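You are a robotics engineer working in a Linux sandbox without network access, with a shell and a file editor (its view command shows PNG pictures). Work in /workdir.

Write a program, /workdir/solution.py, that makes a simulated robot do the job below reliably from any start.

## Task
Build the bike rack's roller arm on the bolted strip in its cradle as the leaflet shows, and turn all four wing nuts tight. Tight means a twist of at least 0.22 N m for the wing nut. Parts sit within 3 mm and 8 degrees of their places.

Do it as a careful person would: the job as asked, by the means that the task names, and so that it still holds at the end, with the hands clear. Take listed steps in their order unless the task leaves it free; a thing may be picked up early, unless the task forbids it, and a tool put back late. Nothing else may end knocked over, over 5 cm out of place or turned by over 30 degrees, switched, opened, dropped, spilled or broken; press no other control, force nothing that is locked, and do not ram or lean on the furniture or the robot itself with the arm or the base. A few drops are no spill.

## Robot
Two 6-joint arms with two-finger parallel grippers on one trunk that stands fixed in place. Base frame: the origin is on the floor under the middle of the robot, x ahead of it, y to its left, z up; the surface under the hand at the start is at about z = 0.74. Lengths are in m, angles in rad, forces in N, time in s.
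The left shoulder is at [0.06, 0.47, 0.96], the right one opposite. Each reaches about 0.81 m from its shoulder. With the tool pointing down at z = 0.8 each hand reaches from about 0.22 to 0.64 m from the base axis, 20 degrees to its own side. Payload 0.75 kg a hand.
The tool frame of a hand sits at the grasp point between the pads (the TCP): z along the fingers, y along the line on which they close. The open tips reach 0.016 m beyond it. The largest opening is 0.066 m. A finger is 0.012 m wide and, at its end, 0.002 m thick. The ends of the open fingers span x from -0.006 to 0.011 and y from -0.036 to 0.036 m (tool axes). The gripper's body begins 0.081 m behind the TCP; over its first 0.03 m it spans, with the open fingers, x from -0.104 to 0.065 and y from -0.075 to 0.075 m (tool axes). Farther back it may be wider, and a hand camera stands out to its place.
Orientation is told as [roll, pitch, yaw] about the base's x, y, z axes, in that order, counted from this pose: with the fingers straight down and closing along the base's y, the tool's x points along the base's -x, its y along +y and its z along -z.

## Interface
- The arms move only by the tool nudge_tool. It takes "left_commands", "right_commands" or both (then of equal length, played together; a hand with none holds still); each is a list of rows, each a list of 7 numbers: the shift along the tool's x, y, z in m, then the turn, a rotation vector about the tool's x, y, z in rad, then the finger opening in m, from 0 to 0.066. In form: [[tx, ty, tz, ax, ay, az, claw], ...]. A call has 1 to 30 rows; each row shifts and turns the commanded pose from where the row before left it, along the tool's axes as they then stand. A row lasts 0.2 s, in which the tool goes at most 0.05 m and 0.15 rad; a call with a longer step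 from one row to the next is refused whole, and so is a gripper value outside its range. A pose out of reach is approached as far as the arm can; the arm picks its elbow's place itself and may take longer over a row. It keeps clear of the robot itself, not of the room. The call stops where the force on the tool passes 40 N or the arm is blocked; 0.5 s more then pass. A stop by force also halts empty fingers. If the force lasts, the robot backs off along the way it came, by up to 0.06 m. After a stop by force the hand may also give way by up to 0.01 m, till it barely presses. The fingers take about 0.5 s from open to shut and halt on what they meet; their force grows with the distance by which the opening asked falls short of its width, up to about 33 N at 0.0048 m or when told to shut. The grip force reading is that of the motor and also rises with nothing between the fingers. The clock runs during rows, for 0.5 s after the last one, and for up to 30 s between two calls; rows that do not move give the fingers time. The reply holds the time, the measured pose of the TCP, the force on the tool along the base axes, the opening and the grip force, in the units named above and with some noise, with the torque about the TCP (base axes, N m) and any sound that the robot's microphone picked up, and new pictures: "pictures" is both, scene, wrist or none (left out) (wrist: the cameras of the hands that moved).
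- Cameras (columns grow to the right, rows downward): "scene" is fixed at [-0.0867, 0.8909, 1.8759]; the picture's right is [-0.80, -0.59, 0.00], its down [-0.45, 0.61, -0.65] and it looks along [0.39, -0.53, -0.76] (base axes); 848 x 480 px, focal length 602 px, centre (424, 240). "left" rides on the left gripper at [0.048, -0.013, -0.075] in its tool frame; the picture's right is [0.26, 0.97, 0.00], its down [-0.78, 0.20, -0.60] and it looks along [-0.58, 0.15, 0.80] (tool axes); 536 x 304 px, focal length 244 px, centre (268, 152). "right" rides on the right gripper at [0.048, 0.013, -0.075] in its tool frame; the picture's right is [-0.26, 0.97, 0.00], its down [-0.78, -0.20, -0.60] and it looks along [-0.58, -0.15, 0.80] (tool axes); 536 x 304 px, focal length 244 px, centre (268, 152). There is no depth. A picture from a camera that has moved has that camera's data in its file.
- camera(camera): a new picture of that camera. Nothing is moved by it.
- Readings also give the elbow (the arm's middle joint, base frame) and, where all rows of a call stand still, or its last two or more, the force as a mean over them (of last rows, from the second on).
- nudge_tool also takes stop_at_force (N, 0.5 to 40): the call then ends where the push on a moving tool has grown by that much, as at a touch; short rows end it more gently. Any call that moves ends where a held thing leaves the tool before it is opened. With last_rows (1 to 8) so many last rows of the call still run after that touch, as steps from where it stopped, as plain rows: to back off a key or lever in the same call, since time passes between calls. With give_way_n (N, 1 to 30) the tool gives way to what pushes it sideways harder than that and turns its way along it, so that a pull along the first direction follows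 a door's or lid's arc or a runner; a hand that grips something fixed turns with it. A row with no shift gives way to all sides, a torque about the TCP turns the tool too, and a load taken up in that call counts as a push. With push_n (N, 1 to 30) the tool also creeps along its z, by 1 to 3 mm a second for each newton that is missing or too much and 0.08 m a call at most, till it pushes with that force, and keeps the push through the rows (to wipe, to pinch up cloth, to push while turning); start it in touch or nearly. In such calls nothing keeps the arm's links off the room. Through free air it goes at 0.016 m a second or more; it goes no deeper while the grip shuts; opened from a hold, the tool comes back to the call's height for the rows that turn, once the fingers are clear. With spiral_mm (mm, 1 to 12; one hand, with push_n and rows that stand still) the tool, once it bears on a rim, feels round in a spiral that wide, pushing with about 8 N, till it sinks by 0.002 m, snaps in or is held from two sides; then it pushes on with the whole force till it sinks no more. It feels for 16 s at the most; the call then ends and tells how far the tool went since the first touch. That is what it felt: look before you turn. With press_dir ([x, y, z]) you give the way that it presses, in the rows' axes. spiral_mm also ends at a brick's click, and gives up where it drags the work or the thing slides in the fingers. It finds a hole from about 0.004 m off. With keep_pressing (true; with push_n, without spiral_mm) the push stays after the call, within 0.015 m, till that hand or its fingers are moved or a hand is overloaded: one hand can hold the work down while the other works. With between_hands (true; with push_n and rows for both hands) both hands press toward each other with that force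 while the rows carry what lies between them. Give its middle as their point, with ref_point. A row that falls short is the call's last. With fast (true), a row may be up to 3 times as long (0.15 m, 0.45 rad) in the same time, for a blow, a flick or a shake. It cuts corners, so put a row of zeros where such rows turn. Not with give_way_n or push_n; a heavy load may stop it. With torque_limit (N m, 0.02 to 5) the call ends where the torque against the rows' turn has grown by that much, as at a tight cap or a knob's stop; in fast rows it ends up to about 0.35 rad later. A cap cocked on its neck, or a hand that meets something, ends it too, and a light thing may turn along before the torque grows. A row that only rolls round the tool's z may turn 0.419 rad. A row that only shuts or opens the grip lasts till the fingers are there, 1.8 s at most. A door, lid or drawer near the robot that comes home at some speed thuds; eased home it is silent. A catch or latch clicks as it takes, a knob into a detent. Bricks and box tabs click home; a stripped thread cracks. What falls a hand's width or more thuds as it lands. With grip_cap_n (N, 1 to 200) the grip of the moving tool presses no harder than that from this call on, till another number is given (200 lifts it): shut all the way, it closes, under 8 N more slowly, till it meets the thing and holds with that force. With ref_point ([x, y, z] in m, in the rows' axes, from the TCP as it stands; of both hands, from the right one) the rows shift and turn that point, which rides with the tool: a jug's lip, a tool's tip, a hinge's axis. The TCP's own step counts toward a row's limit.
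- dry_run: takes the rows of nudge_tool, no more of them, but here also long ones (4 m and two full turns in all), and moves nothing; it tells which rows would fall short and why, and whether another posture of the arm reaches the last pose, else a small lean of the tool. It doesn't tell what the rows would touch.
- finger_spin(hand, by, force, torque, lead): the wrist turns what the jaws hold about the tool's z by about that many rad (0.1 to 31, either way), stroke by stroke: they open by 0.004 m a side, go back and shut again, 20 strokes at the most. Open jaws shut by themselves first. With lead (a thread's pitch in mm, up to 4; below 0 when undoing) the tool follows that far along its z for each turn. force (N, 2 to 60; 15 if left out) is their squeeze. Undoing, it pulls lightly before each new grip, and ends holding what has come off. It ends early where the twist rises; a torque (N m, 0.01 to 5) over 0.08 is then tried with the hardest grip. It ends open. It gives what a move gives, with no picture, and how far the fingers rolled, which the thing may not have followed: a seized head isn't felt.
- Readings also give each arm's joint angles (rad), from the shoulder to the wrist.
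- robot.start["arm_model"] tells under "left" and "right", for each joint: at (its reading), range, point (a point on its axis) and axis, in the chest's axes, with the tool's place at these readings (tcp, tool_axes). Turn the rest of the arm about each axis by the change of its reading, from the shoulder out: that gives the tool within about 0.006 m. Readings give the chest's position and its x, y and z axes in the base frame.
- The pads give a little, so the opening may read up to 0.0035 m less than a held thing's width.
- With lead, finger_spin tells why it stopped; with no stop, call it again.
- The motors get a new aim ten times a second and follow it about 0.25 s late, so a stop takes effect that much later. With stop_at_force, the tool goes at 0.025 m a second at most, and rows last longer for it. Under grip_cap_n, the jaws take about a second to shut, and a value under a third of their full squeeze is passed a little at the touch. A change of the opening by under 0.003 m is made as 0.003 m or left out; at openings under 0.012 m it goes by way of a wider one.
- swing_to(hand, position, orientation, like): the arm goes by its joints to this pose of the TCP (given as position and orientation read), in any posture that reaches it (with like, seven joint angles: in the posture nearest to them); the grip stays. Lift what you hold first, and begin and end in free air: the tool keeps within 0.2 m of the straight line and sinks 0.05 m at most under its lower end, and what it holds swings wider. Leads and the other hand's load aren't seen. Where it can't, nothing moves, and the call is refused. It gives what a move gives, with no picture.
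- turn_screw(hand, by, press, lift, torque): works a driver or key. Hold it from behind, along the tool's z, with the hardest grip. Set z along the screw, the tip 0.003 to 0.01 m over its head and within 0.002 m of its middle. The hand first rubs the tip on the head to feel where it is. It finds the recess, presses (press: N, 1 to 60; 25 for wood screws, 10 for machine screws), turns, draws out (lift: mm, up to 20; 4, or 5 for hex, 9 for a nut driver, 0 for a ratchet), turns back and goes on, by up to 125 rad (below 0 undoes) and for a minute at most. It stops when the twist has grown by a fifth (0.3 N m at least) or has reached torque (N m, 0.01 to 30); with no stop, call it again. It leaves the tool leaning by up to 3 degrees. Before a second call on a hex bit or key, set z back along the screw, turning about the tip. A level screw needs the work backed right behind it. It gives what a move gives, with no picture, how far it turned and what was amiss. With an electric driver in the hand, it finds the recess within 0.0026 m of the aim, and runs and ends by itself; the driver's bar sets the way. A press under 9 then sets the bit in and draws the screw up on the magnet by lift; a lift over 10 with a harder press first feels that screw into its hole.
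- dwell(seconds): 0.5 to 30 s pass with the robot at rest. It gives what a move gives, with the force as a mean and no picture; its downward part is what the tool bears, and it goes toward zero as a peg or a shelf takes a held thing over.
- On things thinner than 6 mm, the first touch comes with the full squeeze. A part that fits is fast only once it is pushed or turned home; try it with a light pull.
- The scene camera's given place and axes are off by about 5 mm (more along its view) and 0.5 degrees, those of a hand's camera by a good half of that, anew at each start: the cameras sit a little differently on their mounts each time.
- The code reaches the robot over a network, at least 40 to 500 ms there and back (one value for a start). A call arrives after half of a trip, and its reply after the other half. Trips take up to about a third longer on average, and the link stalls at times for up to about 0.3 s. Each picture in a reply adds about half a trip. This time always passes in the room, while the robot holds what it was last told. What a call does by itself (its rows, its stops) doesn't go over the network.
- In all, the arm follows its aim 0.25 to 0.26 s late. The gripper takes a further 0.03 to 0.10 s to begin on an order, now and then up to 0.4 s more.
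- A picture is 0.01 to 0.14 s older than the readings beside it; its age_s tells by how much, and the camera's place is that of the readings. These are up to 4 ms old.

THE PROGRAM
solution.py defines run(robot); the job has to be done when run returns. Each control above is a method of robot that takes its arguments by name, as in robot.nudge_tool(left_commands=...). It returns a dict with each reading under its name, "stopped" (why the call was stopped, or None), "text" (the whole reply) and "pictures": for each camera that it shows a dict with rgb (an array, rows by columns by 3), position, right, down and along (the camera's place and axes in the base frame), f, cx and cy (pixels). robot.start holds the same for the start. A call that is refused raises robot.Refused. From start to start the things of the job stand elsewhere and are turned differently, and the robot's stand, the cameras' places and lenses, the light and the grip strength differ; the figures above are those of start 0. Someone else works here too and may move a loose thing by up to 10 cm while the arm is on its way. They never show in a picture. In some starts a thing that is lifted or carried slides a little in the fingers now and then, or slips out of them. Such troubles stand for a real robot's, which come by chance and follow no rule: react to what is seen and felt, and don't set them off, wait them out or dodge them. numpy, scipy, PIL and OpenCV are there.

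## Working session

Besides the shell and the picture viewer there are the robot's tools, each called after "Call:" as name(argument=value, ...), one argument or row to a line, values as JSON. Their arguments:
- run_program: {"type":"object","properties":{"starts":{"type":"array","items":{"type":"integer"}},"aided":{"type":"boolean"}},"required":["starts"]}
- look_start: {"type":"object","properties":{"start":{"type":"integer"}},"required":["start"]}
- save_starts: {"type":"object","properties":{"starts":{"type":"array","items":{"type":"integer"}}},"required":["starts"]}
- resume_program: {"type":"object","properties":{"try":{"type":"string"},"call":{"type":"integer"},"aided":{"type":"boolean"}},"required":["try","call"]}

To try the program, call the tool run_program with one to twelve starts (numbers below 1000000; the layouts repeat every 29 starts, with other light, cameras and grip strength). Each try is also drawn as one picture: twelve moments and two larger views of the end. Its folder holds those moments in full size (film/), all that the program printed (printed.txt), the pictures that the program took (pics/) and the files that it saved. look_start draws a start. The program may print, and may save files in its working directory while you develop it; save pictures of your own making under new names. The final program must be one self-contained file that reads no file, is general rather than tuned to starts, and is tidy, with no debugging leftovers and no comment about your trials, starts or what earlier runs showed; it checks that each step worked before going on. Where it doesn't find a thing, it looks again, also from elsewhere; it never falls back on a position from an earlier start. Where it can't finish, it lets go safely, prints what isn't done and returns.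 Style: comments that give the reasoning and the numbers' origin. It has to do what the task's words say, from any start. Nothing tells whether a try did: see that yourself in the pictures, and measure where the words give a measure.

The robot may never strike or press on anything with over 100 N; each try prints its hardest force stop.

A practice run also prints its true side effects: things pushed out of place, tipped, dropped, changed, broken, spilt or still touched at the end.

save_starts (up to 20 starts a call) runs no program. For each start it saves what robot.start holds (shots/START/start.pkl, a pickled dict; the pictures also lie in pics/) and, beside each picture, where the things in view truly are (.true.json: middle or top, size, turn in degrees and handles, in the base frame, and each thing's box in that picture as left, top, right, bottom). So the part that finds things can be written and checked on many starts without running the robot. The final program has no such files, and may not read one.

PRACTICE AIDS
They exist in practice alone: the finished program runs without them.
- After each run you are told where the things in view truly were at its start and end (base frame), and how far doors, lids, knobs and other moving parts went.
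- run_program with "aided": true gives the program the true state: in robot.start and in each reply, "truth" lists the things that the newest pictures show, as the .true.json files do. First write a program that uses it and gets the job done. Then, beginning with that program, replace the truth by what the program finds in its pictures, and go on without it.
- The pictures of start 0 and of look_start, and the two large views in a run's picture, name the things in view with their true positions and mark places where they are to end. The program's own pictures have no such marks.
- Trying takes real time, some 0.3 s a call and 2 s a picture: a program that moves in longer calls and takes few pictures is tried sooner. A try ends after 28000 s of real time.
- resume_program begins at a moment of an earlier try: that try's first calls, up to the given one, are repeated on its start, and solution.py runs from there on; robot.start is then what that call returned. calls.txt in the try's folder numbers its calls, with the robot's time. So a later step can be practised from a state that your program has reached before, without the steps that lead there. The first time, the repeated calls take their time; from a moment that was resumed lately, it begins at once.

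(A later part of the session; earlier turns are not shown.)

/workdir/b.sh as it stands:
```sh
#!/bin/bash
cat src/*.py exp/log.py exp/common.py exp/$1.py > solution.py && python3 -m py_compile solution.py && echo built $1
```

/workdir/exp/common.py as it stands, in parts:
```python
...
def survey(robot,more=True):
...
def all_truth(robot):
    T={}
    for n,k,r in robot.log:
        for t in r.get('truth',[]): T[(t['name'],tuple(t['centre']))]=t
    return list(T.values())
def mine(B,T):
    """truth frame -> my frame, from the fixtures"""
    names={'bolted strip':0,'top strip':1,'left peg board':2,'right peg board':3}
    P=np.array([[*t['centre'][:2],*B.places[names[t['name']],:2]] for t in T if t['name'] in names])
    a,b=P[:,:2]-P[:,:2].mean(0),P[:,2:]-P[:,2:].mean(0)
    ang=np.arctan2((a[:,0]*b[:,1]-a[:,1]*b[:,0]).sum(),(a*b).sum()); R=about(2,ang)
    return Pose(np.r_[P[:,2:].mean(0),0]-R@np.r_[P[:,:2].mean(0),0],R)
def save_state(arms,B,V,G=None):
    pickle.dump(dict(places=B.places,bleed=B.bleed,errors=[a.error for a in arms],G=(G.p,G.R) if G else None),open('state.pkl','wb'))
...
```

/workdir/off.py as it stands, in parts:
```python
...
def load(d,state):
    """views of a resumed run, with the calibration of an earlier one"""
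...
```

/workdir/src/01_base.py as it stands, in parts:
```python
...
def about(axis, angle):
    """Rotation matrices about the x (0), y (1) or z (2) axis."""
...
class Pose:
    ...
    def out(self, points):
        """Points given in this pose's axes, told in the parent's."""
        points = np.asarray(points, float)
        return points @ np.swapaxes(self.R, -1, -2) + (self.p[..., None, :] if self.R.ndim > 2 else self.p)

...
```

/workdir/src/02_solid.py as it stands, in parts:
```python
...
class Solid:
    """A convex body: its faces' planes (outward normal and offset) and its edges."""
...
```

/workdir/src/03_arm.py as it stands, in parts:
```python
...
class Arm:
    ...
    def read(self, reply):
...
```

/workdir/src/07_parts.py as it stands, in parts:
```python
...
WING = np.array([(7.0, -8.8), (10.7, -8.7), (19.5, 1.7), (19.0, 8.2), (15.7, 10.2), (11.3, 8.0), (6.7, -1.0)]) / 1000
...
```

```bash
cd /workdir && cat src/06_fit.py src/07_parts.py src/08_world.py
```

```text
# ---------------------------------------------------------------- fitting a shape to edges in pictures

def spread(*rows):
    """The ways in which a pose is unsure: each row a turn vector and a shift of one standard deviation."""
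    return np.array(rows, float).reshape(-1, 6)


def slide(size, ways=np.eye(3)[:2]):
    return np.c_[np.zeros((len(ways), 3)), size * np.array(ways)]


def twist(size, ways=(UP,)):
    return np.c_[size * np.array(ways), np.zeros((len(ways), 3))]


def moved(pose, change):
    return pose.turned(change[:3]).shifted(change[3:])


class Trace:
    """The edges that some pictures show across a body's contour, up to `reach` pixels to either side."""

    STEP = 0.5

    def __init__(self, body, views, reach, others=(), most=160):
        shape, pose = body.shape, body.pose
        self.offsets = np.arange(-reach, reach + 0.01, self.STEP)
        slopes, profiles, holes = [np.zeros((0, 6))], [np.zeros((0, len(self.offsets), 2))], [np.zeros(0, bool)]
        for view in views:
            eye = view.camera.p
            shown = shape.contour(pose.into(eye))
            points = pose.out(shape.points[shown])
            keep = sample(view.free, view.project(points)) > 0.99
            for other in others:
                keep[keep] = ~other.hides(eye, points[keep] + 0.002 * unit(eye - points[keep]))
            shown = shown[keep]
            shown = shown[np.linspace(0, len(shown) - 1, min(most, len(shown))).astype(int)]
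            points = pose.out(shape.points[shown])
            uv, local = view.project(points), view.camera.into(points)
            tangent = unit(view.project(points + 1e-4 * shape.along[shown] @ pose.R.T) - uv)
            across = tangent[:, ::-1] * [1, -1]
            line = uv[:, None] + across[:, None] * np.arange(-reach - 1, reach + 1.01, self.STEP)[:, None]
            colour = sum(sample(view.smooth, line + k * tangent[:, None]) for k in (-1.2, 0, 1.2)) / 3
            change, mean = colour[:, 4:] - colour[:, :-4], (colour[:, 4:] + colour[:, :-4]) / 2 + 10
            # Shading changes only the brightness, so a change of hue counts for more.
            hue = change - dot(change, unit(mean))[..., None] * unit(mean)
            size = np.sqrt(dot(change, change) + 8 * dot(hue, hue)) * (sample(view.free, line)[:, 2:-2] > 0.5)
            profiles.append(np.dstack([size, size / norm(mean)]))
            slope = (np.c_[across, -dot(across, local[:, :2]) / local[:, 2]] * view.f / local[:, 2:]) @ view.camera.R.T
            slopes.append(np.c_[np.cross(points - pose.p, slope), slope])
            holes.append(shape.hole[shown])
        self.slope, self.hole, g = np.vstack(slopes), np.concatenate(holes), np.vstack(profiles)
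        a, b, c, contrast = g[:, :-2, 0], g[:, 1:-1, 0], g[:, 2:, 0], g[:, 1:-1, 1]
        strength = np.where((b > a) & (b >= c), ramp(contrast, 0.025, 0.1) * (0.6 + 0.4 * ramp(contrast, 0.1, 0.5)), 0)
        place = self.offsets[1:-1] + self.STEP / 2 * np.clip((a - c) / (a - 2 * b + c - 1e-9), -1, 1)
        best = np.argsort(-strength, 1)[:, :2 + int(reach / 2)]
        self.place, self.strength = np.take_along_axis(place, best, 1), np.take_along_axis(strength, best, 1)

    def match(self, offsets, sigma):
        return self.strength * np.exp(-0.5 * ((self.place - offsets[..., None]) / sigma) ** 2)

    def scores(self, changes, sigma):
        """For many changes of pose: by how much the contour meets edges more than it would by chance."""
        table = self.match(self.offsets[:, None], sigma).max(-1).T
        table = np.pad(table - table.mean(1, keepdims=True), ((0, 0), (1, 1)))
        cell = np.clip(np.round((changes @ self.slope.T - self.offsets[0]) / self.STEP) + 1, 0, table.shape[1] - 1)
        return table[np.arange(len(table)), cell.astype(int)].sum(-1)


class Fit:
    """A body's pose fitted to pictures. `unsure` holds the ways in which the first guess may be off
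    (see slide and twist); `share` tells how much of the contour in view lies on edges."""

    def __init__(self, body, views, unsure, others=(), tries=1500, stages=3):
        unsure = np.vstack(unsure)
        self.shape, amounts = body.shape, np.zeros(len(unsure))
        self.pose, self.share, self.count, self.doubt = body.pose, 0.0, 0, unsure.T @ unsure
        distance = min(norm(view.camera.p - body.pose.p) for view in views)
        size = norm(unsure[:, 3:]).max() + min(body.shape.radius, 0.04) * norm(unsure[:, :3]).max()
        reach = int(np.clip(2.2 * size * views[0].f / distance, 4, 22))
        for stage in range(stages):
            trace = Trace(Body(self.shape, self.pose), views, reach, others)
            self.count = len(trace.slope)
            if self.count < 8:
                return
            slope, step, sigma = trace.slope @ unsure.T, np.zeros(len(unsure)), max(1.0, reach / 8)
            if stage == 0:
                guesses = np.random.default_rng(0).normal(size=(tries, len(unsure))) * 1.2
                guesses[0] = 0
                score = trace.scores(guesses @ unsure, 1.3 * sigma) - 0.005 * self.count * dot(guesses, guesses)
                steps = guesses[np.argsort(-score)[:4]]
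            else:
                steps = step[None]
            # Mean shift: each point is drawn to the edges near it. Neighbouring points err alike,
            # so against the first guess each counts as good to 1.5 pixels only.
            for width in (1.3 * sigma, sigma, sigma, 0.8 * sigma, 0.8 * sigma):
                match = trace.match(steps @ slope.T, width)
                weight = match.max(-1) / 1.5 ** 2
                target = (match ** 2 * trace.place).sum(-1) / ((match ** 2).sum(-1) + 1e-30)
                matrix = np.einsum("hn,ni,nj->hij", weight, slope, slope) + np.eye(len(unsure))
                steps = np.linalg.solve(matrix, ((weight * target) @ slope - amounts)[..., None])[..., 0]
            met = trace.match(steps @ slope.T, max(0.9, 0.6 * sigma)).max(-1)
            best = (met.mean(-1) - 0.005 * dot(steps + amounts, steps + amounts)).argmax()
            amounts += steps[best]
            self.pose, self.share = moved(self.pose, steps[best] @ unsure), met[best].mean()
            self.doubt = unsure.T @ np.linalg.inv(matrix[best]) @ unsure
            reach = max(4, reach // 2)
        self.off = norm(amounts)


# ---------------------------------------------------------------- the parts

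class Kind:
    """A kind of part, with its hole along z and its origin in the middle. `width` is what the fingers span.
    The sizes are those measured in close pictures; `bevel` is what its rounded edges take off the visible length."""

    def __init__(self, name, width, length, sides=24, bevel=0.0006, shape=None):
        self.name, self.width, self.length, self.sides = name, width, length, sides
        end = length / 2 - bevel
        self.shape = shape or Shape([prism(width / 2, -end, end, sides)],
                                    [((0, 0, way * length / 2), 0.0043, way) for way in (1, -1)], 0.003)
        self.skin = np.vstack([solid.skin(0.008) for solid in self.shape.solids])


WING = np.array([(7.0, -8.8), (10.7, -8.7), (19.5, 1.7), (19.0, 8.2), (15.7, 10.2), (11.3, 8.0), (6.7, -1.0)]) / 1000
NUT = Kind("wing nut", 0.039, 0.022, sides=2, shape=Shape(
    [prism(0.0078, -0.011, -0.0016)] + [Solid([[way * x, y, z] for x, z in WING for y in (-0.0015, 0.0015)]) for way in (1, -1)],
    [((0, 0, -0.011), 0.0042, -1), ((0, 0, -0.0016), 0.0042, 1)], 0.0015))
WASHER = Kind("washer", 0.024, 0.005)
ROLLER = Kind("roller", 0.035, 0.06)
PULLEY = Kind("pulley", 0.05, 0.014)
SHORT = Kind("short spacer", 0.0353, 0.028, sides=8, bevel=0.0003)
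LONG = Kind("long spacer", 0.0353, 0.071, sides=8, bevel=0.0003)

BOLT_TIP = BOLT_TOP + 0.004             # a part first touches the bolt's rounded end here
STRIP_SEEN = np.outer(STRIP / 2 + [0.0004, 0.0004, 0], (-1, 1))      # the bright wood seems a little larger than it is
STRIP_SHAPE = Shape([box(*STRIP_SEEN)],
                    [((0, y, way * STRIP[2] / 2), 0.0043, way) for y in BOLT_Y for way in (1, -1)], 0.006)


def bolt_site(index):
    """One bolt with the strip near it; the origin is the bolt's top."""
    foot = STRIP_TOP - BOLT_TOP
    strip = box(STRIP_SEEN[0], STRIP_SEEN[1] - BOLT_Y[index], (foot - STRIP[2], foot))
    bolts = [prism(0.00385, foot, 0, at=(0, y - BOLT_Y[index])) for y in BOLT_Y]
    return Shape([strip] + bolts, [((0, y - BOLT_Y[index], foot), 0.0048, 1) for y in BOLT_Y],
                 [0.005] + [0.002 if k == index else 0.005 for k in range(4)], within=0.19)


BOLT_SITES = [bolt_site(index) for index in range(4)]


def fixture_shape(fixture, kinds):
    return [box(*np.c_[centre - half, centre + half]) for owner, kind, centre, half in BLOCKS if owner == fixture and kind in kinds]


BOLTED_SHAPE = Shape(fixture_shape(CRADLE, ["strip"]) + [prism(0.004, STRIP_TOP, BOLT_TIP, 12, (0, y)) for y in BOLT_Y], spacing=0.006)
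CRADLE_SHAPE = Shape(fixture_shape(CRADLE, ["plate", "stop"]), spacing=0.006)
REST_SHAPE = Shape(fixture_shape(SPARE, ["stop"]), spacing=0.006)
BOARD_SHAPE = Shape(fixture_shape(LEFT_BOARD, ["plate"]) + [prism(0.003, BOARD_TOP, z, 12, (x, y)) for x, y, z in PEGS],
                    spacing=[0.006] + [0.002] * len(PEGS))
# The leaflet is an A3 sheet on a tent-shaped stand; its origin is under the middle of its lower edge.
LEAFLET_SHAPE = Shape([Solid([[x, y, z] for x, z in ((0, TABLE), (0.135, 1.0), (0.2, TABLE)) for y in (-0.21, 0.21)])], spacing=0.008)
# The plate that carries the arms, and the arms' turrets.
STAND_SHAPE = Shape([box((-0.3, 0.195), (-0.62, 0.62), (0.7, 0.84))] + [prism(0.09, 0.84, 1.0, 12, (0.06, y)) for y in (-0.47, 0.47)], spacing=1)
HAND_BULK = Shape([box((-0.11, 0.07), (-0.08, 0.08), (-0.24, 0.02))], spacing=1)

# What goes on which bolt, step by step as the leaflet shows.
STACKING = [[(WASHER, 0), (WASHER, 3), (SHORT, 2)],
            [(ROLLER, 0), (ROLLER, 3), (PULLEY, 2)],
            [(WASHER, 0), (WASHER, 3), (SHORT, 2)],
            [(LONG, 1)]]


class Part(Body):
    def __init__(self, kind, pose):
        super().__init__(kind.shape, pose)
        self.kind = kind


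# ---------------------------------------------------------------- the world and moves through it

def hand_skin():
    """Points all over one finger (shut, on the +y side) and over the rest of the left hand, in the tool's axes."""
    blade, knuckle = (Solid(hull) for hull in finger_hulls(0)[:2])
    fine, coarse = blade.skin(0.0035), blade.skin(0.008)
    finger = np.vstack([fine[fine[:, 2] > -0.008], coarse[coarse[:, 2] <= -0.008], knuckle.skin(0.011)])
    rail = box((-0.026, 0.026), (-0.075, 0.075), (-0.1, -0.079))
    bracket = box((-0.106, -0.028), (-0.024, 0.024), (-0.135, -0.095))
    camera = box((0.026, 0.065), (-0.025, -0.001), (-0.095, -0.068))
    body = np.vstack([solid.skin(0.011) for solid in (rail, bracket, camera)] + [prism(0.042, -0.23, -0.11, 12).skin(0.025)])
    return finger, body


FINGER_SKIN, PALM_SKIN = hand_skin()
SAFE_HEIGHT = 0.915         # above this, nothing but the leaflet is in the way


def hand_points(arm, opening, held=None):
    """The hand's points, and the margin for each: none at the fingertips, 7 mm where the model is rough."""
    finger = FINGER_SKIN + [0, opening / 2, 0]
    points = np.vstack([finger, finger * [1, -1, 1], PALM_SKIN * [1, arm.sign, 1]])
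    margin = np.interp(points[:, 2], [-0.08, -0.04, 0.005], [0.007, 0.004, 0.0])
    if held is None:
        return points, margin
    return np.vstack([points, held.pose.out(held.kind.skin)]), np.r_[margin, np.zeros(len(held.kind.skin))]


def backed(pose, distance):
    """A tool pose drawn back along its fingers."""
    return pose.shifted(-np.asarray(distance)[..., None] * pose.z)


class World:
    """What is known to stand where."""

    def __init__(self, arms, bench):
        self.arms, self.bench = arms, bench
        self.bolted = Body(BOLTED_SHAPE, bench.frame(CRADLE))
        self.cradle = Body(CRADLE_SHAPE, bench.frame(CRADLE))
        self.rest = Body(REST_SHAPE, bench.frame(SPARE))
        self.top_strip = Body(STRIP_SHAPE, bench.frame(SPARE).shifted([0, 0, 0.7685]))
        self.boards = [Body(BOARD_SHAPE, bench.frame(board)) for board in (LEFT_BOARD, RIGHT_BOARD)]
        self.others = [Body(STAND_SHAPE, Pose())]
        self.loose = []
        self.stacks = [[] for _ in BOLT_Y]
        self.strip_on = False

    def bodies(self, but=()):
        found = [self.bolted, self.cradle, self.rest, self.top_strip] + self.boards + self.others + self.loose + sum(self.stacks, [])
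        return [body for body in found if body not in but]

    def bolt(self, index):
        """The pose of a bolt's top."""
        return self.bolted.pose @ Pose((0, BOLT_Y[index], BOLT_TOP))

    def seat(self, index, kind):
        """The height at which the next part's underside comes to rest. A nut first rests 3 mm down, on the thread's start."""
        return BOLT_TOP - 0.003 if kind is NUT else STRIP_TOP + sum(part.kind.length for part in self.stacks[index])

    def floor(self, point):
        """The height of the table or board under a point."""
        on_board = any((np.abs(board.pose.into(point)[:2]) < (0.14, 0.0625)).all() for board in self.boards)
        return BOARD_TOP if on_board else TABLE

    def clearance(self, arm, poses, opening, held=None, but=(), cap=0.03):
        """For each tool pose, the least distance between the hand (with what it holds) and anything else."""
        points, margin = hand_points(arm, opening, held)
        flat = poses.out(points).reshape(-1, 3)
        gap = np.minimum(flat[:, 2] - TABLE, cap)
        for body in self.bodies(but) + [Body(HAND_BULK, other.pose) for other in self.arms if other is not arm]:
            gap = np.minimum(gap, body.gap(flat, cap))
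        return (gap.reshape(-1, len(points)) - margin).min(1)

    def is_clear(self, arm, path):
        """Whether a path of motor angles keeps 15 mm from everything, or at least draws away from tight ends."""
        fine = np.vstack([np.linspace(a, b, 3, endpoint=False) for a, b in zip(path[:-1], path[1:])] + [path[-1:]])
        poses = arm.true_pose(fine)
        gaps = self.clearance(arm, poses, arm.width, arm.held)
        gone = np.r_[0, np.cumsum(norm(np.diff(poses.p, axis=0)))]
        wanted = np.minimum(np.minimum(gaps[0] + 0.2 * gone, gaps[-1] + 0.2 * (gone[-1] - gone)), 0.015)
        return (gaps > wanted - 0.002).all()

    def raised(self, arm, pose):
        """The motor angles along the straight way up from a pose, until the hand is over the bolts."""
        rise = max(SAFE_HEIGHT - pose.out(hand_points(arm, arm.width, arm.held)[0])[:, 2].min(), 0)
        heights = np.linspace(0, rise, int(rise / 0.025) + 2)
        return np.clip(arm.motors_for(pose.shifted(heights[:, None] * UP)), JOINT_LOW - 0.12, JOINT_HIGH + 0.05)

    def go(self, arm, goal):
        """Takes the tool to a pose: directly if that way is clear, else up, across and down."""
        direct = arm.joint_path(arm.q, arm.motors_for(goal))
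        legs = [direct]
        if not self.is_clear(arm, np.vstack([arm.q, direct])):
            up, down = self.raised(arm, arm.pose), self.raised(arm, goal)[::-1]
            for pull in np.arange(0, 0.91, 0.15):
                # Leaning the shoulder back lifts the hand; the bend fades out toward both ends.
                across = arm.joint_path(up[-1], down[0])
                across = np.linspace(up[-1], down[0], len(across) + 1 + int(20 * pull))
                across[:, 1] = np.maximum(across[:, 1] - pull * np.sin(np.linspace(0, np.pi, len(across))) ** 0.7, JOINT_LOW[1])
                if self.is_clear(arm, across):
                    break
            else:
                raise Trouble("no clear way for the arm")
            legs = [leg[1:] for leg in (up, across, down) if np.abs(leg[-1] - leg[0]).max() > 1e-4]
        for leg in legs:
            stopped = arm.follow(leg)
            if stopped:
                raise Trouble(f"the {arm.side} arm was stopped on its way: {stopped}")

    def park(self, arm):
        """Out of the other arm's way, near its own shoulder."""
        goal = Pose((0.27, 0.47 * arm.sign, 1.05), TOOL_DOWN)
        if norm(arm.pose.p - goal.p) > 0.02:
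            self.go(arm, goal)
```

```bash
cd /workdir && cat src/09_plan.py t17.py off.py exp/common.py exp/log.py
```

```text
# ---------------------------------------------------------------- choosing grasps

PAD_X = 0.003           # the middle of the fingertips, along the tool's x
NO_WAY = 99.0           # the cost of what can't be done


class Grasps:
    """All ways to hold a kind of part, as tool poses in the part's axes. The fingers always close across the
    hole's axis, so that the hole stays free; a nut is held by its wing tips. A `style` is a lean of the fingers
    against that axis with a place of the pads on the part. The part's symmetry multiplies each style."""

    def __init__(self, kind):
        end = kind.length / 2
        if kind is NUT:
            holds = [(0.0045, 0.014, 0.25), (0.0045, 0.0115, 0.1), (0.0045, 0.008, 0.0)]
        elif end < 0.01:
            holds = [(0.0, 0.0135, 0.3), (0.0, 0.0105, 0.0)]
        else:
            holds = [(max(end - 0.014, 0.0), 0.002, 0.0), (max(end - 0.014, 0.0), 0.008, 0.15), (end - 0.008, 0.008, 0.35)]
        leans = np.radians(np.arange(-105, 106, 7.5))
        lean, height, depth, self.style_cost = np.array([(a, *hold) for a in leans for hold in holds]).T
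        tool = about(1, -lean) @ TOOL_DOWN
        self.styles = Pose(height[:, None] * UP - apply(tool, np.c_[0 * depth + PAD_X, 0 * depth, depth]), tool)
        turns = about(2, np.arange(kind.sides) * 2 * np.pi / kind.sides)
        if kind is not NUT:
            turns = np.vstack([turns, about(0, np.pi) @ turns])
        self.style, symmetry = (index.ravel() for index in np.indices((len(lean), len(turns))))
        self.symmetry = turns[symmetry]
        self.poses = Pose(np.zeros(3), self.symmetry) @ self.styles[self.style]


GRASPS = {kind: Grasps(kind) for kind in (WASHER, ROLLER, PULLEY, SHORT, LONG, NUT)}


def opening_for(kind):
    return min(kind.width + 0.014, OPEN)


def lean_of(poses):
    return angle_between(poses.z, -UP)


def reach_cost(arm, poses, rise):
    """What it costs an arm to work at these poses and to rise from them: nothing while its joints are well inside their limits."""
    low, high = (arm.inverse(poses.shifted(height * UP)) - arm.error[:6] for height in (0, rise))
    room = np.minimum(joint_room(low), joint_room(high) + 0.08)
    smooth = np.abs(high - low)[..., 3] < 0.9
    return np.where((room > 0.02) & smooth, 4 * np.maximum(0.22 - room, 0), NO_WAY)


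def table_options(arm, kind, pose):
    """The grasps that an arm can reach on a part lying at this pose, with a first cost for each."""
    grasps = GRASPS[kind]
    index = np.flatnonzero(grasps.poses.z @ pose.R[2] < -0.55)
    tools = pose @ grasps.poses[index]
    cost = reach_cost(arm, tools, 0.13) + 0.8 * lean_of(tools) ** 2 + 2 * tools.R[:, 2, 1] ** 2 + grasps.style_cost[grasps.style[index]]
    cost[arm.room(backed(tools, 0.045)) < 0] = NO_WAY
    return index[cost < NO_WAY], cost[cost < NO_WAY]


class Planner:
    """Weighs the ways to get a part from where it lies onto a bolt."""

    def __init__(self, world):
        self.world = world

    def crowding(self, arm, part, tools):
        """The cost of what stands near the hand at these poses on a part, and on its way to them."""
        world, count, wide = self.world, len(tools.p), opening_for(part.kind)
        cost = np.where(world.clearance(arm, tools, wide, but=[part]) > -0.0008, 0.0, NO_WAY)
        # The fingertips may touch the table. With the hand 4 mm higher, what is left near it stands beside it.
        lifted = tools.shifted(0.004 * UP)
        gap = np.full(count, 0.01)
        for poses, opening, but in ((lifted, wide, []), (lifted, part.kind.width, [part]), (backed(lifted, 0.015), wide, []),
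                                    (backed(lifted, 0.04), wide, []), (lifted.shifted(0.02 * UP), wide, [part])):
            live = np.flatnonzero((cost < NO_WAY) & (gap > 0.0012))
            if len(live):
                gap[live] = np.minimum(gap[live], world.clearance(arm, poses[live], opening, but=but))
        return np.where(gap > 0.0012, cost + 250 * np.maximum(0.004 - gap, 0), NO_WAY)

    def setting(self, arm, kind, index, grasp, tries=8):
        """The best way to set a part held by this grasp on a bolt: its cost, the tool's axes, and the height
        to which the part's underside can be lowered."""
        world = self.world
        seat, bolt = world.seat(index, kind), world.bolt(index).p
        upright = Pose((*bolt[:2], BOLT_TIP + kind.length / 2), about(2, np.arange(48) * np.pi / 24))
        tools = upright @ grasp
        # The camera has to look down at the strip to tell where the bolt is.
        sight = (tools.R @ arm.mount.z)[:, 2]
        cost = reach_cost(arm, tools.shifted(-0.008 * UP), 0.045) + 0.35 * lean_of(tools) ** 2 + 4 * np.maximum(sight + 0.35, 0)
        drops = np.linspace(0, BOLT_TIP - seat, int((BOLT_TIP - seat) / 0.007) + 2)
        best = (NO_WAY, None, None)
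        for k in np.argsort(cost)[:2 * tries:2]:
            if cost[k] >= best[0]:
                break
            down = tools[k].shifted(-drops[:, None] * UP)
            gap = np.minimum(world.clearance(arm, down, opening_for(kind)), world.clearance(arm, down, kind.width))
            free = np.logical_and.accumulate((gap > 0.003) & (arm.room(down) > 0)).sum()
            if free and drops[free - 1] >= min(0.018, drops[-1]):
                fall = drops[-1] - drops[free - 1]
                total = cost[k] + 15 * max(fall - 0.02, 0)
                if total < best[0]:
                    best = (total, tools.R[k], seat + fall)
        return best

    def setting_costs(self, kind, index):
        """A function that tells (and remembers) the cost of setting for an arm and a style of grasp."""
        return functools.cache(lambda arm, style: self.setting(arm, kind, index, GRASPS[kind].styles[style], 4)[0])

    def best_grasp(self, arm, part, then, limit=NO_WAY):
        """The cheapest grasp on a part, counting the cost `then(arm, style)` of what follows."""
        grasps = GRASPS[part.kind]
        index, cost = table_options(arm, part.kind, part.pose)
        cost = cost + [then(arm, style) if own < limit else NO_WAY for style, own in zip(grasps.style[index], cost)]
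        order, best = np.argsort(cost), (limit, None)
        for first in range(0, min(len(order), 600), 40):
            batch = order[first:first + 40]
            batch = batch[cost[batch] < best[0]]
            if len(batch) == 0:
                break
            total = cost[batch] + self.crowding(arm, part, part.pose @ grasps.poses[index[batch]])
            if total.min() < best[0]:
                best = (total.min(), index[batch[total.argmin()]])
        return best

    def spots(self, kind):
        """Free places on the table in front of the cradle, where a part can be put down and taken anew."""
        world = self.world
        points = world.cradle.pose.out([[x, y, TABLE + 0.005] for x in (-0.1, -0.14) for y in np.arange(-0.28, 0.29, 0.04)])
        gaps = np.min([body.gap(points, 0.1) for body in world.bodies()], 0)
        return points[gaps > kind.shape.radius * 0.6 + 0.035] * [1, 1, 0] + TABLE * UP

    def plan(self, kind, index, shunned=()):
        """Chooses a loose part of this kind, an arm and a grasp for a bolt. If no arm can bring it there well
        in one go, it also chooses a pose on the table at which the part is to be put down first."""
        world, setting = self.world, self.setting_costs(kind, index)
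        parts = [part for part in world.loose if part.kind is kind]
        best = Move(NO_WAY)
        for part in parts:
            extra = 1.0 * sum(norm(part.pose.p - place) < 0.02 for place in shunned)
            for arm in sorted(world.arms, key=lambda arm: norm(arm.shoulder - part.pose.p)):
                cost, grasp = self.best_grasp(arm, part, setting, best.cost - extra)
                if grasp is not None:
                    best = Move(cost + extra, part, arm, grasp)
        if best.cost > 3.2:
            best = min([best] + [self.detour(part, setting, best.cost) for part in parts], key=lambda move: move.cost)
        return best

    def detour(self, part, setting, limit):
        """The cheapest move of a part to a place on the table from which the job goes on well."""
        kind, grasps, stops = part.kind, GRASPS[part.kind], []
        for spot in self.spots(kind):
            for pose in resting_poses(kind, spot):
                onward = NO_WAY
                for arm in self.world.arms:
                    index, cost = table_options(arm, kind, pose)
                    for style in np.unique(grasps.style[index]):
                        onward = min(onward, cost[grasps.style[index] == style].min() + setting(arm, style))
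                stops.append((onward + 1.2, pose))
        best = Move(limit)
        for arm in self.world.arms:
            index, cost = table_options(arm, kind, part.pose)
            index, cost = index[np.argsort(cost)[:400]], np.sort(cost)[:400]
            if len(index) == 0:
                continue
            cost = cost + self.crowding(arm, part, part.pose @ grasps.poses[index])
            # Only the style matters for putting down, so the cheapest grasp of each will do.
            styles, first = np.unique(grasps.style[index[np.argsort(cost)]], return_index=True)
            index, cost = index[np.argsort(cost)][first], np.sort(cost)[first]
            for onward, pose in sorted(stops, key=lambda stop: stop[0]):
                if onward + 0.5 * cost.min() >= best.cost:
                    break
                down, down_cost = table_options(arm, kind, pose)
                known = np.isin(grasps.style[down], styles)
                down, down_cost = down[known], down_cost[known]
                source = np.searchsorted(styles, grasps.style[down])
                # Putting down needs less care than setting on a bolt, so these two moves count half.
                total = onward + 0.5 * (cost[source] + down_cost)
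                batch = np.argsort(total)[:20]
                batch = batch[total[batch] < best.cost]
                if len(batch):
                    total = total[batch] + 0.5 * self.crowding(arm, Part(kind, pose), pose.shifted(0.002 * UP) @ grasps.poses[down[batch]])
                    k = batch[total.argmin()]
                    if total.min() < best.cost:
                        best = Move(total.min(), part, arm, index[source[k]], pose @ Pose(R=grasps.symmetry[down[k]]))
        return best


class Move:
    """A part, the arm and the grasp (its number) that take it, and the pose at which it is put down (None: on the bolt)."""

    def __init__(self, cost, part=None, arm=None, grasp=None, stop=None):
        self.cost, self.part, self.arm, self.grasp, self.stop = cost, part, arm, grasp, stop


def resting_poses(kind, foot, count=12):
    """The poses in which a part can rest on a level surface at this point."""
    yaws = about(2, np.arange(count) * 2 * np.pi / count)
    poses = [Pose(foot + kind.length / 2 * UP, yaw) for yaw in (yaws[:count // 2] if kind is NUT else yaws[:1])]
    if kind is NUT:         # on the rim of its hub and both wing tips
        poses += [Pose(foot + 0.0067 * UP, yaw @ about(0, np.radians(117))) for yaw in yaws]
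    elif kind.length > kind.width:
        poses += [Pose(foot + kind.width / 2 * UP, yaw @ about(0, np.pi / 2)) for yaw in yaws[:count // 2]]
    return poses
from off import *
import sys
def truth_parts(T):
    K={'nylon washer':WASHER,'rack roller':ROLLER,'short spacer':SHORT,'long spacer':LONG,'rope pulley':PULLEY,'wing nut':NUT}
    return [Part(K[t['name']],Pose(t['centre'],about(2,np.radians(t['yaw']+(22.5 if 'spacer' in t['name'] and t['tilt']==0 else 0)))@about(0,np.radians(t['tilt'])))) for t in T if t['name'] in K]
print(len(FINGER_SKIN),len(PALM_SKIN))
for d in sys.argv[1:]:
    L,arms,V,T=replay(d); B=Bench(arms)
    for t in T:
        k={'bolted strip':0,'top strip':1,'left peg board':2,'right peg board':3}.get(t['name'])
        if k is not None: B.places[k]=[*t['centre'][:2],np.radians(t['yaw']+90)]
    W=World(arms,B); W.loose=truth_parts(T); P=Planner(W)
    for kind,i in sum(STACKING,[])+[(NUT,i) for i in(0,3,1,2)]:
        if kind is NUT: W.top_strip.pose=W.bolted.pose.shifted([0,0,.8575])
        for k in range(3):
            t0=time.time(); m=P.plan(kind,i)
            if m.part is None: print(kind.name,i,'NO PLAN'); break
            g=GRASPS[kind]; tool=m.part.pose@g.poses[m.grasp]; msg=f'{kind.name} {i} {m.arm.side} cost {m.cost:.2f} from {m.part.pose.p.round(2)} tilt {np.degrees(np.arccos(m.part.pose.z[2])):.0f} picklean {np.degrees(lean_of(tool)):.0f}'
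            if m.stop: m.part.pose=m.stop; print(msg,'-> stop',m.stop.p.round(2),m.stop.z.round(1),round(time.time()-t0,1)); continue
            W.loose.remove(m.part); c,R,low=P.setting(m.arm,kind,i,g.styles[g.style[m.grasp]])
            print(msg,f'set {c:.2f} lean {np.degrees(np.arccos(-R[2,2])):.0f} camup {R[2,0]:.1f} fall {mm(low-W.seat(i,kind))}',round(time.time()-t0,1))
            m.part.pose=Pose((*W.bolt(i).p[:2],W.seat(i,kind)+kind.length/2)); W.stacks[i].append(m.part); break
# offline harness: rebuilds arms and views from a log
import pickle,glob,time
for f in sorted(glob.glob('/workdir/src/*.py')): exec(compile(open(f).read(),f,'exec'))
from dev import tile
np.set_printoptions(precision=4,suppress=True,linewidth=190)
class Fake: pass
def replay(d):
    L=pickle.load(open(d+'/log.pkl','rb')); r=Fake(); r.start=L[0][2]
    arms=[Arm(r,s) for s in('left','right')]; V=[]; T={}
    for i,(n,kw,rep) in enumerate(L):
        if 'left_position' in rep:
            for a in arms: a.read(rep)
        for t in rep.get('truth',[]): T[(t['name'],tuple(t['centre']))]=t
        for a in arms:
            if i and a.side in rep.get('pictures',{}):
                v=View(a,rep['pictures'][a.side]); v.call=i; v.truth=rep.get('truth'); V.append(v)
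    return L,arms,V,list(T.values())
def wire(im,v,P,col=(255,0,255),s=1,closed=True):
    if (v.camera.into(P)[:,2]<.01).any(): return
    cv2.polylines(im,[np.round(((v.project(P)+.5)*s-.5)*16).astype(np.int32)],closed,col,1,cv2.LINE_AA,4)
def dots(im,uv,col=(255,0,255),s=1):
    for u in uv: cv2.circle(im,tuple(np.round((u+.5)*s-.5).astype(int)),0,col,-1)
def load(d,state):
    """views of a resumed run, with the calibration of an earlier one"""
    S=pickle.load(open(state+'/state.pkl','rb')); L=pickle.load(open(d+'/log.pkl','rb'))
    r=Fake(); r.start=pickle.load(open('/workdir/shots/%d/start.pkl'%(int(state.split('_start')[1])),'rb'))
    arms=[Arm(r,s) for s in('left','right')]; V=[]
    for a,e in zip(arms,S['errors']): a.error=e
    for i,(n,kw,rep) in enumerate(L):
        if 'left_position' in rep:
            for a in arms: a.read(rep)
        for a in arms:
            if i and a.side in rep.get('pictures',{}):
                v=View(a,rep['pictures'][a.side]); v.call=i; v.truth=rep.get('truth'); V.append(v)
    B=Bench(arms); B.places=S['places']; B.bleed=S['bleed']
    return arms,B,Pose(*S['G']),V
def show(v,bodies,at,half=40,s=4,cols=((255,0,255),(0,255,0),(0,255,255))):
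    c=np.round(v.project(at)).astype(int); M=np.float32([[s,0,-(c[0]-half)*s+(s-1)/2],[0,s,-(c[1]-half)*s+(s-1)/2]])
    im=cv2.warpAffine(np.ascontiguousarray(v.rgb),M,(2*half*s,2*half*s),flags=cv2.INTER_CUBIC)
    for k,b in enumerate(bodies):
        uv=v.project(b.pose.out(b.shape.points[b.shape.contour(b.pose.into(v.camera.p))]))
        for u in uv[sample(v.free,uv)>.5]: cv2.circle(im,tuple(np.round(M@[*u,1]).astype(int)),1 if s>3 else 0,cols[k%len(cols)],-1)
    return np.ascontiguousarray(im[::-1,::-1])
def mm(v): return np.round(np.array(v)*1e3,1)
def look_pose(a,T,head,dist,tilt0,zmin=0.925):
    ray=a.mount.R@unit([0,(70-152)/243.9,1])
    for tilt in np.arange(tilt0,0.9,0.05):
        for extra in np.arange(0,0.7,0.05):
            out=heading(np.arctan2(*(T-a.shoulder)[1::-1]))
            R=turn(np.cross(out,UP)*extra)@about(2,head)@about(1,-tilt)@TOOL_DOWN
            P=Pose(T-dist*R@ray-R@a.mount.p,R)
            if a.room(P)>0.02 and P.p[2]>zmin: return P
        break
def snap(a):
    a.send(a.still(1),pictures='wrist'); return View(a,a.reply['pictures'][a.side])
def park(a): a.swing(Pose((0.25,0.45*a.sign,1.05),TOOL_DOWN))
def survey(robot,more=True):
    arms=[Arm(robot,s) for s in('left','right')]
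    for a in arms: park(a)
    B=Bench(arms); V=[]
    for a in arms:
        s=a.sign; v=[]; a.send(a.still(1))
        for x,y,h,lean in((.3,.22,0,0),(.42,.22,0,0),(.46,.42,0,.2),(.33,.48,-.9,0),(.45,.45,-1.57,0),(.40,.2,1.2,0)):
            a.swing(Pose((x,y*s,1.05),about(2,h*s)@about(1,-lean)@TOOL_DOWN)); v.append(snap(a))
        park(a); B.mounts[a]=fit_mount(a,v); B.rough_wrist(a,v); V+=v
    B.locate(V); B.adjust(V,(10,6,3,2)); xc,yc,_=B.places[0]
    for a in arms if more else ():
        s=a.sign
        W=[((xc-.025+dx,yc+s*.39),0,0) for dx in(-.14,0,.14)]+[((xc+dx,yc+s*dy),-s*1.5,0) for dx,dy in((.05,.48),(-.05,.27))]+[((xc-.1,yc+s*.36),s*1.0,.2),((xc+.02,yc+s*.22),0,-.15),((xc+.03,yc+s*.16),-s*.8,.1),((xc+.02,yc+s*.03),-s*.4,.2)]
        for t,h,tilt in W:
            P=look_pose(a,np.array([*t,.755]),h,0.29,tilt)
            if P is None: continue
            a.swing(P); V.append(snap(a))
        park(a)
    print('fit',round(B.adjust(V,(5,3,2)),2),B.places[0])
    return arms,B,V
def all_truth(robot):
    T={}
    for n,k,r in robot.log:
        for t in r.get('truth',[]): T[(t['name'],tuple(t['centre']))]=t
    return list(T.values())
def mine(B,T):
    """truth frame -> my frame, from the fixtures"""
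    names={'bolted strip':0,'top strip':1,'left peg board':2,'right peg board':3}
    P=np.array([[*t['centre'][:2],*B.places[names[t['name']],:2]] for t in T if t['name'] in names])
    a,b=P[:,:2]-P[:,:2].mean(0),P[:,2:]-P[:,2:].mean(0)
    ang=np.arctan2((a[:,0]*b[:,1]-a[:,1]*b[:,0]).sum(),(a*b).sum()); R=about(2,ang)
    return Pose(np.r_[P[:,2:].mean(0),0]-R@np.r_[P[:,:2].mean(0),0],R)
def save_state(arms,B,V,G=None):
    pickle.dump(dict(places=B.places,bleed=B.bleed,errors=[a.error for a in arms],G=(G.p,G.R) if G else None),open('state.pkl','wb'))
def mm(v): return np.round(np.array(v)*1e3,1)
def restore(robot,path):
    S=pickle.load(open(path,'rb'))
    st=pickle.load(open('/workdir/shots/%s/start.pkl'%path.split('_start')[1].split('/')[0],'rb'))
    now=robot.start; robot.start=st
    arms=[Arm(robot,s) for s in('left','right')]; robot.start=now
    for a,e in zip(arms,S['errors']): a.error=e; a.read(now); a.opening=a.width if a.width>.06 or a.squeeze<3 else 0
    B=Bench(arms); B.places=S['places']; B.bleed=S['bleed']
    return arms,B,Pose(*S['G'])
def near(robot,G,name,p):
    for n,k,r in robot.log[::-1]:
        c=[t for t in r.get('truth',[]) if t['name']==name and norm((G.out(t['centre'])-p)[:2])<.035]
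        if c:
            t=min(c,key=lambda t:norm(G.out(t['centre'])-p)); return G.out(t['centre']),t
    return None,None
def tell(a,tag,ref):
    print(tag,'tcp',mm(a.pose.p-ref),'F',a.force,'w',mm(a.width),a.squeeze,a.reply['stopped'] or '')
def extra(a):
    return [l for l in a.reply['text'].split('\n') if not l.startswith(('left_','right_','time_s','chest'))]
def nut(a,G,b,tag,name='wing nut'):
    snap(a); c,t=near(a.robot,G,name,b)
    if c is None: print(tag,'none'); return
    print(tag,'| part',mm(c-b),'tilt',t['tilt'],'yaw',t['yaw'],'| tcp',mm(a.pose.p-b),'F',a.force,'Tz',a.torque[2],'w',mm(a.width)); return c
def why(a): print('   ',[l[:230] for l in extra(a) if 'joints allow' not in l],a.reply['time_s'])
def fork(a,G,b,lean,strokes,step=.4,limit=.15,depth=.009):
    out=heading(np.arctan2(*(b-a.shoulder)[1::-1]))
    z=turn(np.cross(out,UP)*lean)@-UP
    tip=np.array([.003,0,.016])
    for k in range(strokes):
        c,t=near(a.robot,G,'wing nut',b); yaw=np.radians(t['yaw'])
        C=[axes(z,np.cross(heading(yaw+j*np.pi),UP)) for j in(0,1)]
        at=c+[0,0,-.011+depth]
        P=[Pose(at-R@[0,0,.016],R) for R in C]; sp=[a.motors_for(p)[5] for p in P]
        j=min((0,1),key=lambda j:sp[j] if sp[j]>-2.85 else 9); P=P[j]
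        a.opening=.027; a.line(a.pose.shifted(-.03*a.pose.z)); a.swing(P.shifted(-.025*z)); a.line(P,step=.008); a.settle(P,.001)
        n=int((2.85-a.q[5])/step)
        a.send([[0,0,0,0,0,step,a.opening]]*n,torque_limit=limit); s=a.reply['stopped']
        nut(a,G,b,'stroke %.1f %.1f'%(sp[j],a.q[5]))
        if s: print(s[:100])
        a.send([[0,0,0,0,0,-.3,a.opening]])


import pickle, time, traceback
np.set_printoptions(precision=4, suppress=True, linewidth=200)
class Logged:
    def __init__(s, robot):
        s.r = robot; s.start = robot.start; s.Refused = robot.Refused; s.log = [('start', {}, robot.start)]
    def __getattr__(s, name):
        def call(**kw):
            r = getattr(s.r, name)(**kw); s.log.append((name, kw, r)); return r
        return call
    def dump(s): pickle.dump(s.log, open('log.pkl', 'wb'))
def run(robot):
    robot = Logged(robot)
    try: main(robot)
    except Exception: traceback.print_exc(); print(traceback.format_exc())
    finally: robot.dump()
def truth(reply, name): return [t for t in reply.get('truth', []) if t['name'] == name]
```

View /workdir/start0/pics/000_scene.png

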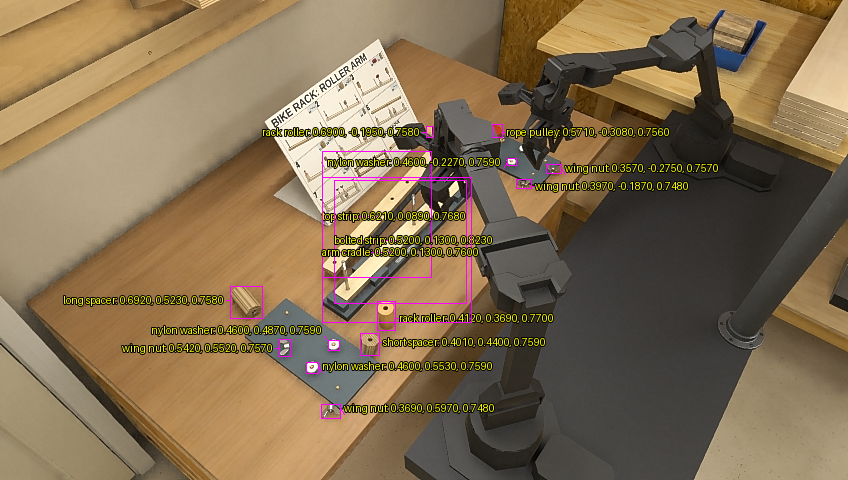

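```bash
cd /workdir && python3 - <<'E'
import re
s=open('src/01_base.py').read()
s=s.replace("(self.p[..., None, :] if self.R.ndim > 2 else self.p)","(self.p[..., None, :] if self.p.ndim > 1 else self.p)")
open('src/01_base.py','w').write(s)
E
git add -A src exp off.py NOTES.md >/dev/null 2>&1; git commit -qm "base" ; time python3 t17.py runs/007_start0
```

```text
348 654
washer 0 left cost 0.09 from [0.46 0.49 0.76] tilt 0 picklean 15 set 0.04 lean 15 camup -0.3 fall 20.8 5.3
washer 3 right cost 0.09 from [ 0.46 -0.23  0.76] tilt 0 picklean 15 set 0.04 lean 15 camup -0.3 fall 20.8 5.5
short spacer 2 left cost 0.28 from [0.4  0.44 0.76] tilt 16 picklean 7 set 0.05 lean 23 camup -0.4 fall 13.9 5.2
roller 0 left cost 0.00 from [0.41 0.37 0.77] tilt 0 picklean 0 set 0.00 lean 0 camup 0.0 fall 0.0 1.7
roller 3 right cost 51.50 from [ 0.69 -0.2   0.76] tilt 90 picklean 45 -> stop [ 0.42 -0.07  0.77] [0. 0. 1.] 9.9
roller 3 right cost 0.08 from [ 0.42 -0.07  0.77] tilt 0 picklean 15 set 0.02 lean 15 camup 0.3 fall 0.0 1.8
pulley 2 right cost 0.74 from [ 0.57 -0.31  0.76] tilt 0 picklean 45 set 0.22 lean 45 camup 0.7 fall 0.0 0.9
washer 0 left cost 0.00 from [0.46 0.55 0.76] tilt 0 picklean 0 set 0.00 lean 0 camup 0.0 fall 6.5 1.2
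washer 3 right cost 0.02 from [ 0.46 -0.29  0.76] tilt 0 picklean 8 set 0.01 lean 8 camup -0.1 fall 6.5 1.1
short spacer 2 right cost 0.71 from [ 0.52 -0.2   0.76] tilt 0 picklean 45 set 0.22 lean 45 camup 0.7 fall 6.9 1.2
long spacer 1 left cost 0.60 from [0.69 0.52 0.76] tilt 90 picklean 30 set 0.38 lean 60 camup 0.9 fall 0.0 3.7
wing nut 0 NO PLAN
wing nut 3 NO PLAN
wing nut 1 NO PLAN
wing nut 2 NO PLANbash: git: command not found

real	1m5.415s
user	0m58.928s
sys	0m8.384s
```

```bash
cd /workdir && mkdir -p bak && cp -r src bak/src_0130 && python3 - <<'E'
s=open('src/07_parts.py').read()
s=s.replace("[Solid([[way * x, y, z] for x, z in WING for y in (-0.0015, 0.0015)]) for way in (1, -1)]","[Solid([[x, way * y, z] for y, z in WING for x in (-0.0015, 0.0015)]) for way in (1, -1)]")
open('src/07_parts.py','w').write(s)
s=open('src/09_plan.py').read()
s=s.replace("yaw @ about(0, np.radians(117))","yaw @ about(1, np.radians(117))")
open('src/09_plan.py','w').write(s)
E
cat > t18.py <<'E'
import json,glob,numpy as np,collections
for s in range(29):
    T={}
    for f in glob.glob(f'shots/{s}/pics/*.true.json'):
        J=json.load(open(f)); J=J if isinstance(J,list) else J.get('things',J)
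        for t in J: T[(t['name'],tuple(t['centre']))]=t
    c=collections.Counter(k[0] for k in T)
    b=[t for t in T.values() if t['name']=='bolted strip'][0]['centre']
    far=[(t['name'].split()[1],*np.round(np.array(t['centre'][:2])-b[:2],2).tolist(),t['tilt']) for t in T.values() if t['name'].split()[-1] in('washer','roller','spacer','pulley','nut') and (abs(t['centre'][0]-b[0]+.025)>.17 or abs(abs(t['centre'][1]-b[1])-.39)>.11)]
    print(s,np.round(b[:2],2),sum(c[k] for k in('nylon washer','rack roller','short spacer','long spacer','rope pulley','wing nut')),far)
print(t)
E
python3 t18.py
```

```text
0 [0.52 0.13] 13 [('roller', -0.11, 0.24, 0), ('roller', 0.17, -0.32, 90), ('spacer', 0.17, 0.39, 90)]
1 [0.47 0.03] 14 [('roller', -0.08, 0.28, 0)]
2 [0.47 0.08] 14 []
3 [0.52 0.03] 14 [('spacer', -0.11, 0.25, 0), ('spacer', 0.15, 0.51, 90)]Traceback (most recent call last):
  File "/workdir/t18.py", line 8, in <module>
    b=[t for t in T.values() if t['name']=='bolted strip'][0]['centre']
      ~~~~~~~~~~~~~~~~~~~~~~~~~~~~~~~~~~~~~~~~~~~~~~~~~~~~^^^
IndexError: list index out of range
```

```bash
cd /workdir && sed -i "s/if t\['name'\]=='bolted strip'\]/if t['name'] in('bolted strip','arm cradle')]/" t18.py && python3 t18.py; ls shots/4 shots/4/pics
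```

```text
0 [0.52 0.13] 13 [('roller', -0.11, 0.24, 0), ('roller', 0.17, -0.32, 90), ('spacer', 0.17, 0.39, 90)]
1 [0.47 0.03] 14 [('roller', -0.08, 0.28, 0)]
2 [0.47 0.08] 14 []
3 [0.52 0.03] 14 [('spacer', -0.11, 0.25, 0), ('spacer', 0.15, 0.51, 90)]
shots/4:
pics
start.pkl

shots/4/pics:
000_left.json
000_left.png
000_left.true.json
000_right.json
000_right.png
000_right.true.json
000_scene.json
000_scene.png
000_scene.true.jsonTraceback (most recent call last):
  File "/workdir/t18.py", line 8, in <module>
    b=[t for t in T.values() if t['name'] in('bolted strip','arm cradle')][0]['centre']
      ~~~~~~~~~~~~~~~~~~~~~~~~~~~~~~~~~~~~~~~~~~~~~~~~~~~~~~~~~~~~~~~~~~~~^^^
IndexError: list index out of range
```

```bash
cd /workdir && cat mont.py | head -30; python3 mont.py -c 3 -s 0.5 shots/{4,5,9,12,17,23}/pics/000_scene.png; python3 - <<'E'
import json
for s in (0,4,5,9,12,17,23):
    J=json.load(open(f'/workdir/shots/{s}/pics/000_scene.json')); print(s,J)
E
```

```text
import sys
from PIL import Image, ImageDraw
def mont(files,out,cols=2,scale=1.0,rot=False,crop=None):
    ims=[Image.open(f).convert('RGB') for f in files]
    if crop: ims=[i.crop(crop) for i in ims]
    if rot: ims=[i.rotate(180) for i in ims]
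    ims=[i.resize((int(i.width*scale),int(i.height*scale)),Image.BICUBIC) for i in ims]
    w=max(i.width for i in ims);h=max(i.height for i in ims)
    M=Image.new('RGB',(w*cols,h*((len(ims)+cols-1)//cols)))
    for k,(i,f) in enumerate(zip(ims,files)):
        ImageDraw.Draw(i).text((2,2),f.split('/')[-1],fill=(0,255,0))
        M.paste(i,((k%cols)*w,(k//cols)*h))
    M.save(out)
if __name__=='__main__':
    import argparse
    a=argparse.ArgumentParser();a.add_argument('files',nargs='+');a.add_argument('-c',type=int,default=2);a.add_argument('-s',type=float,default=1);a.add_argument('-r',action='store_true');a.add_argument('-o',default='pics/v.png');a.add_argument('--crop',type=int,nargs=4)
    a=a.parse_args();mont(a.files,a.o,a.c,a.s,a.r,a.crop)
0 {'position': [-0.0867, 0.8909, 1.8759], 'right': [-0.8049, -0.5934, 0.0], 'down': [-0.4492, 0.6093, -0.6534], 'along': [0.3878, -0.526, -0.757], 'f': 602.2, 'cx': 424.0, 'cy': 240.0, 'age_s': 0.025}
4 {'position': [0.2734, 0.9574, 1.9886], 'right': [-0.9758, -0.2189, 0.0], 'down': [-0.1791, 0.7984, -0.5748], 'along': [0.1258, -0.5609, -0.8183], 'f': 639.4, 'cx': 424.0, 'cy': 240.0, 'age_s': 0.031}
5 {'position': [-0.1307, -0.7, 1.9116], 'right': [0.7434, -0.6688, 0.0], 'down': [-0.5364, -0.5962, -0.5973], 'along': [0.3995, 0.4441, -0.802], 'f': 659.4, 'cx': 424.0, 'cy': 240.0, 'age_s': 0.096}
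9 {'position': [0.1128, 0.8038, 1.4451], 'right': [-0.8523, -0.5231, 0.0], 'down': [-0.3546, 0.5777, -0.7353], 'along': [0.3846, -0.6266, -0.6778], 'f': 609.0, 'cx': 424.0, 'cy': 240.0, 'age_s': 0.064}
12 {'position': [0.3957, -0.5931, 1.6542], 'right': [0.982, -0.1887, 0.0], 'down': [-0.1511, -0.7867, -0.5986], 'along': [0.1129, 0.5878, -0.8011], 'f': 434.8, 'cx': 424.0, 'cy': 240.0, 'age_s': 0.117}
17 {'position': [-0.022, 1.1963, 1.6713], 'right': [-0.8746, -0.4849, 0.0], 'down': [-0.2885, 0.5204, -0.8037], 'along': [0.3897, -0.7029, -0.595], 'f': 659.4, 'cx': 424.0, 'cy': 240.0, 'age_s': 0.05}
23 {'position': [0.0569, 0.532, 1.552], 'right': [-0.8219, -0.5697, 0.0], 'down': [-0.4048, 0.5841, -0.7035], 'along': [0.4008, -0.5782, -0.7107], 'f': 477.0, 'cx': 424.0, 'cy': 240.0, 'age_s': 0.109}
```

View /workdir/pics/v.png

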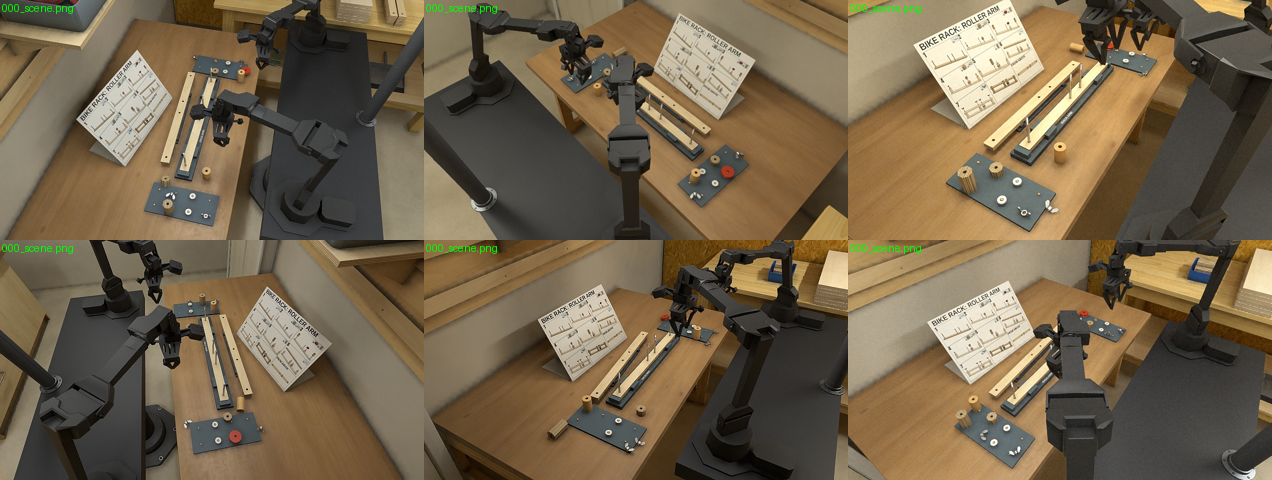

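```bash
cd /workdir && df -h . | tail -1; du -sh runs; ls runs | tail -5; cat > exp/e13.py <<'E'
def main(robot):
    arms,B,V=survey(robot)
    save_state(arms,B,V,mine(B,all_truth(robot)))
E
./b.sh e13
```

```text
/dev/vda        252G  1.8G   80G   3% /
290M	runs
012_start1
013_start1
014_start1
015_start1
016_start1
built e13
```

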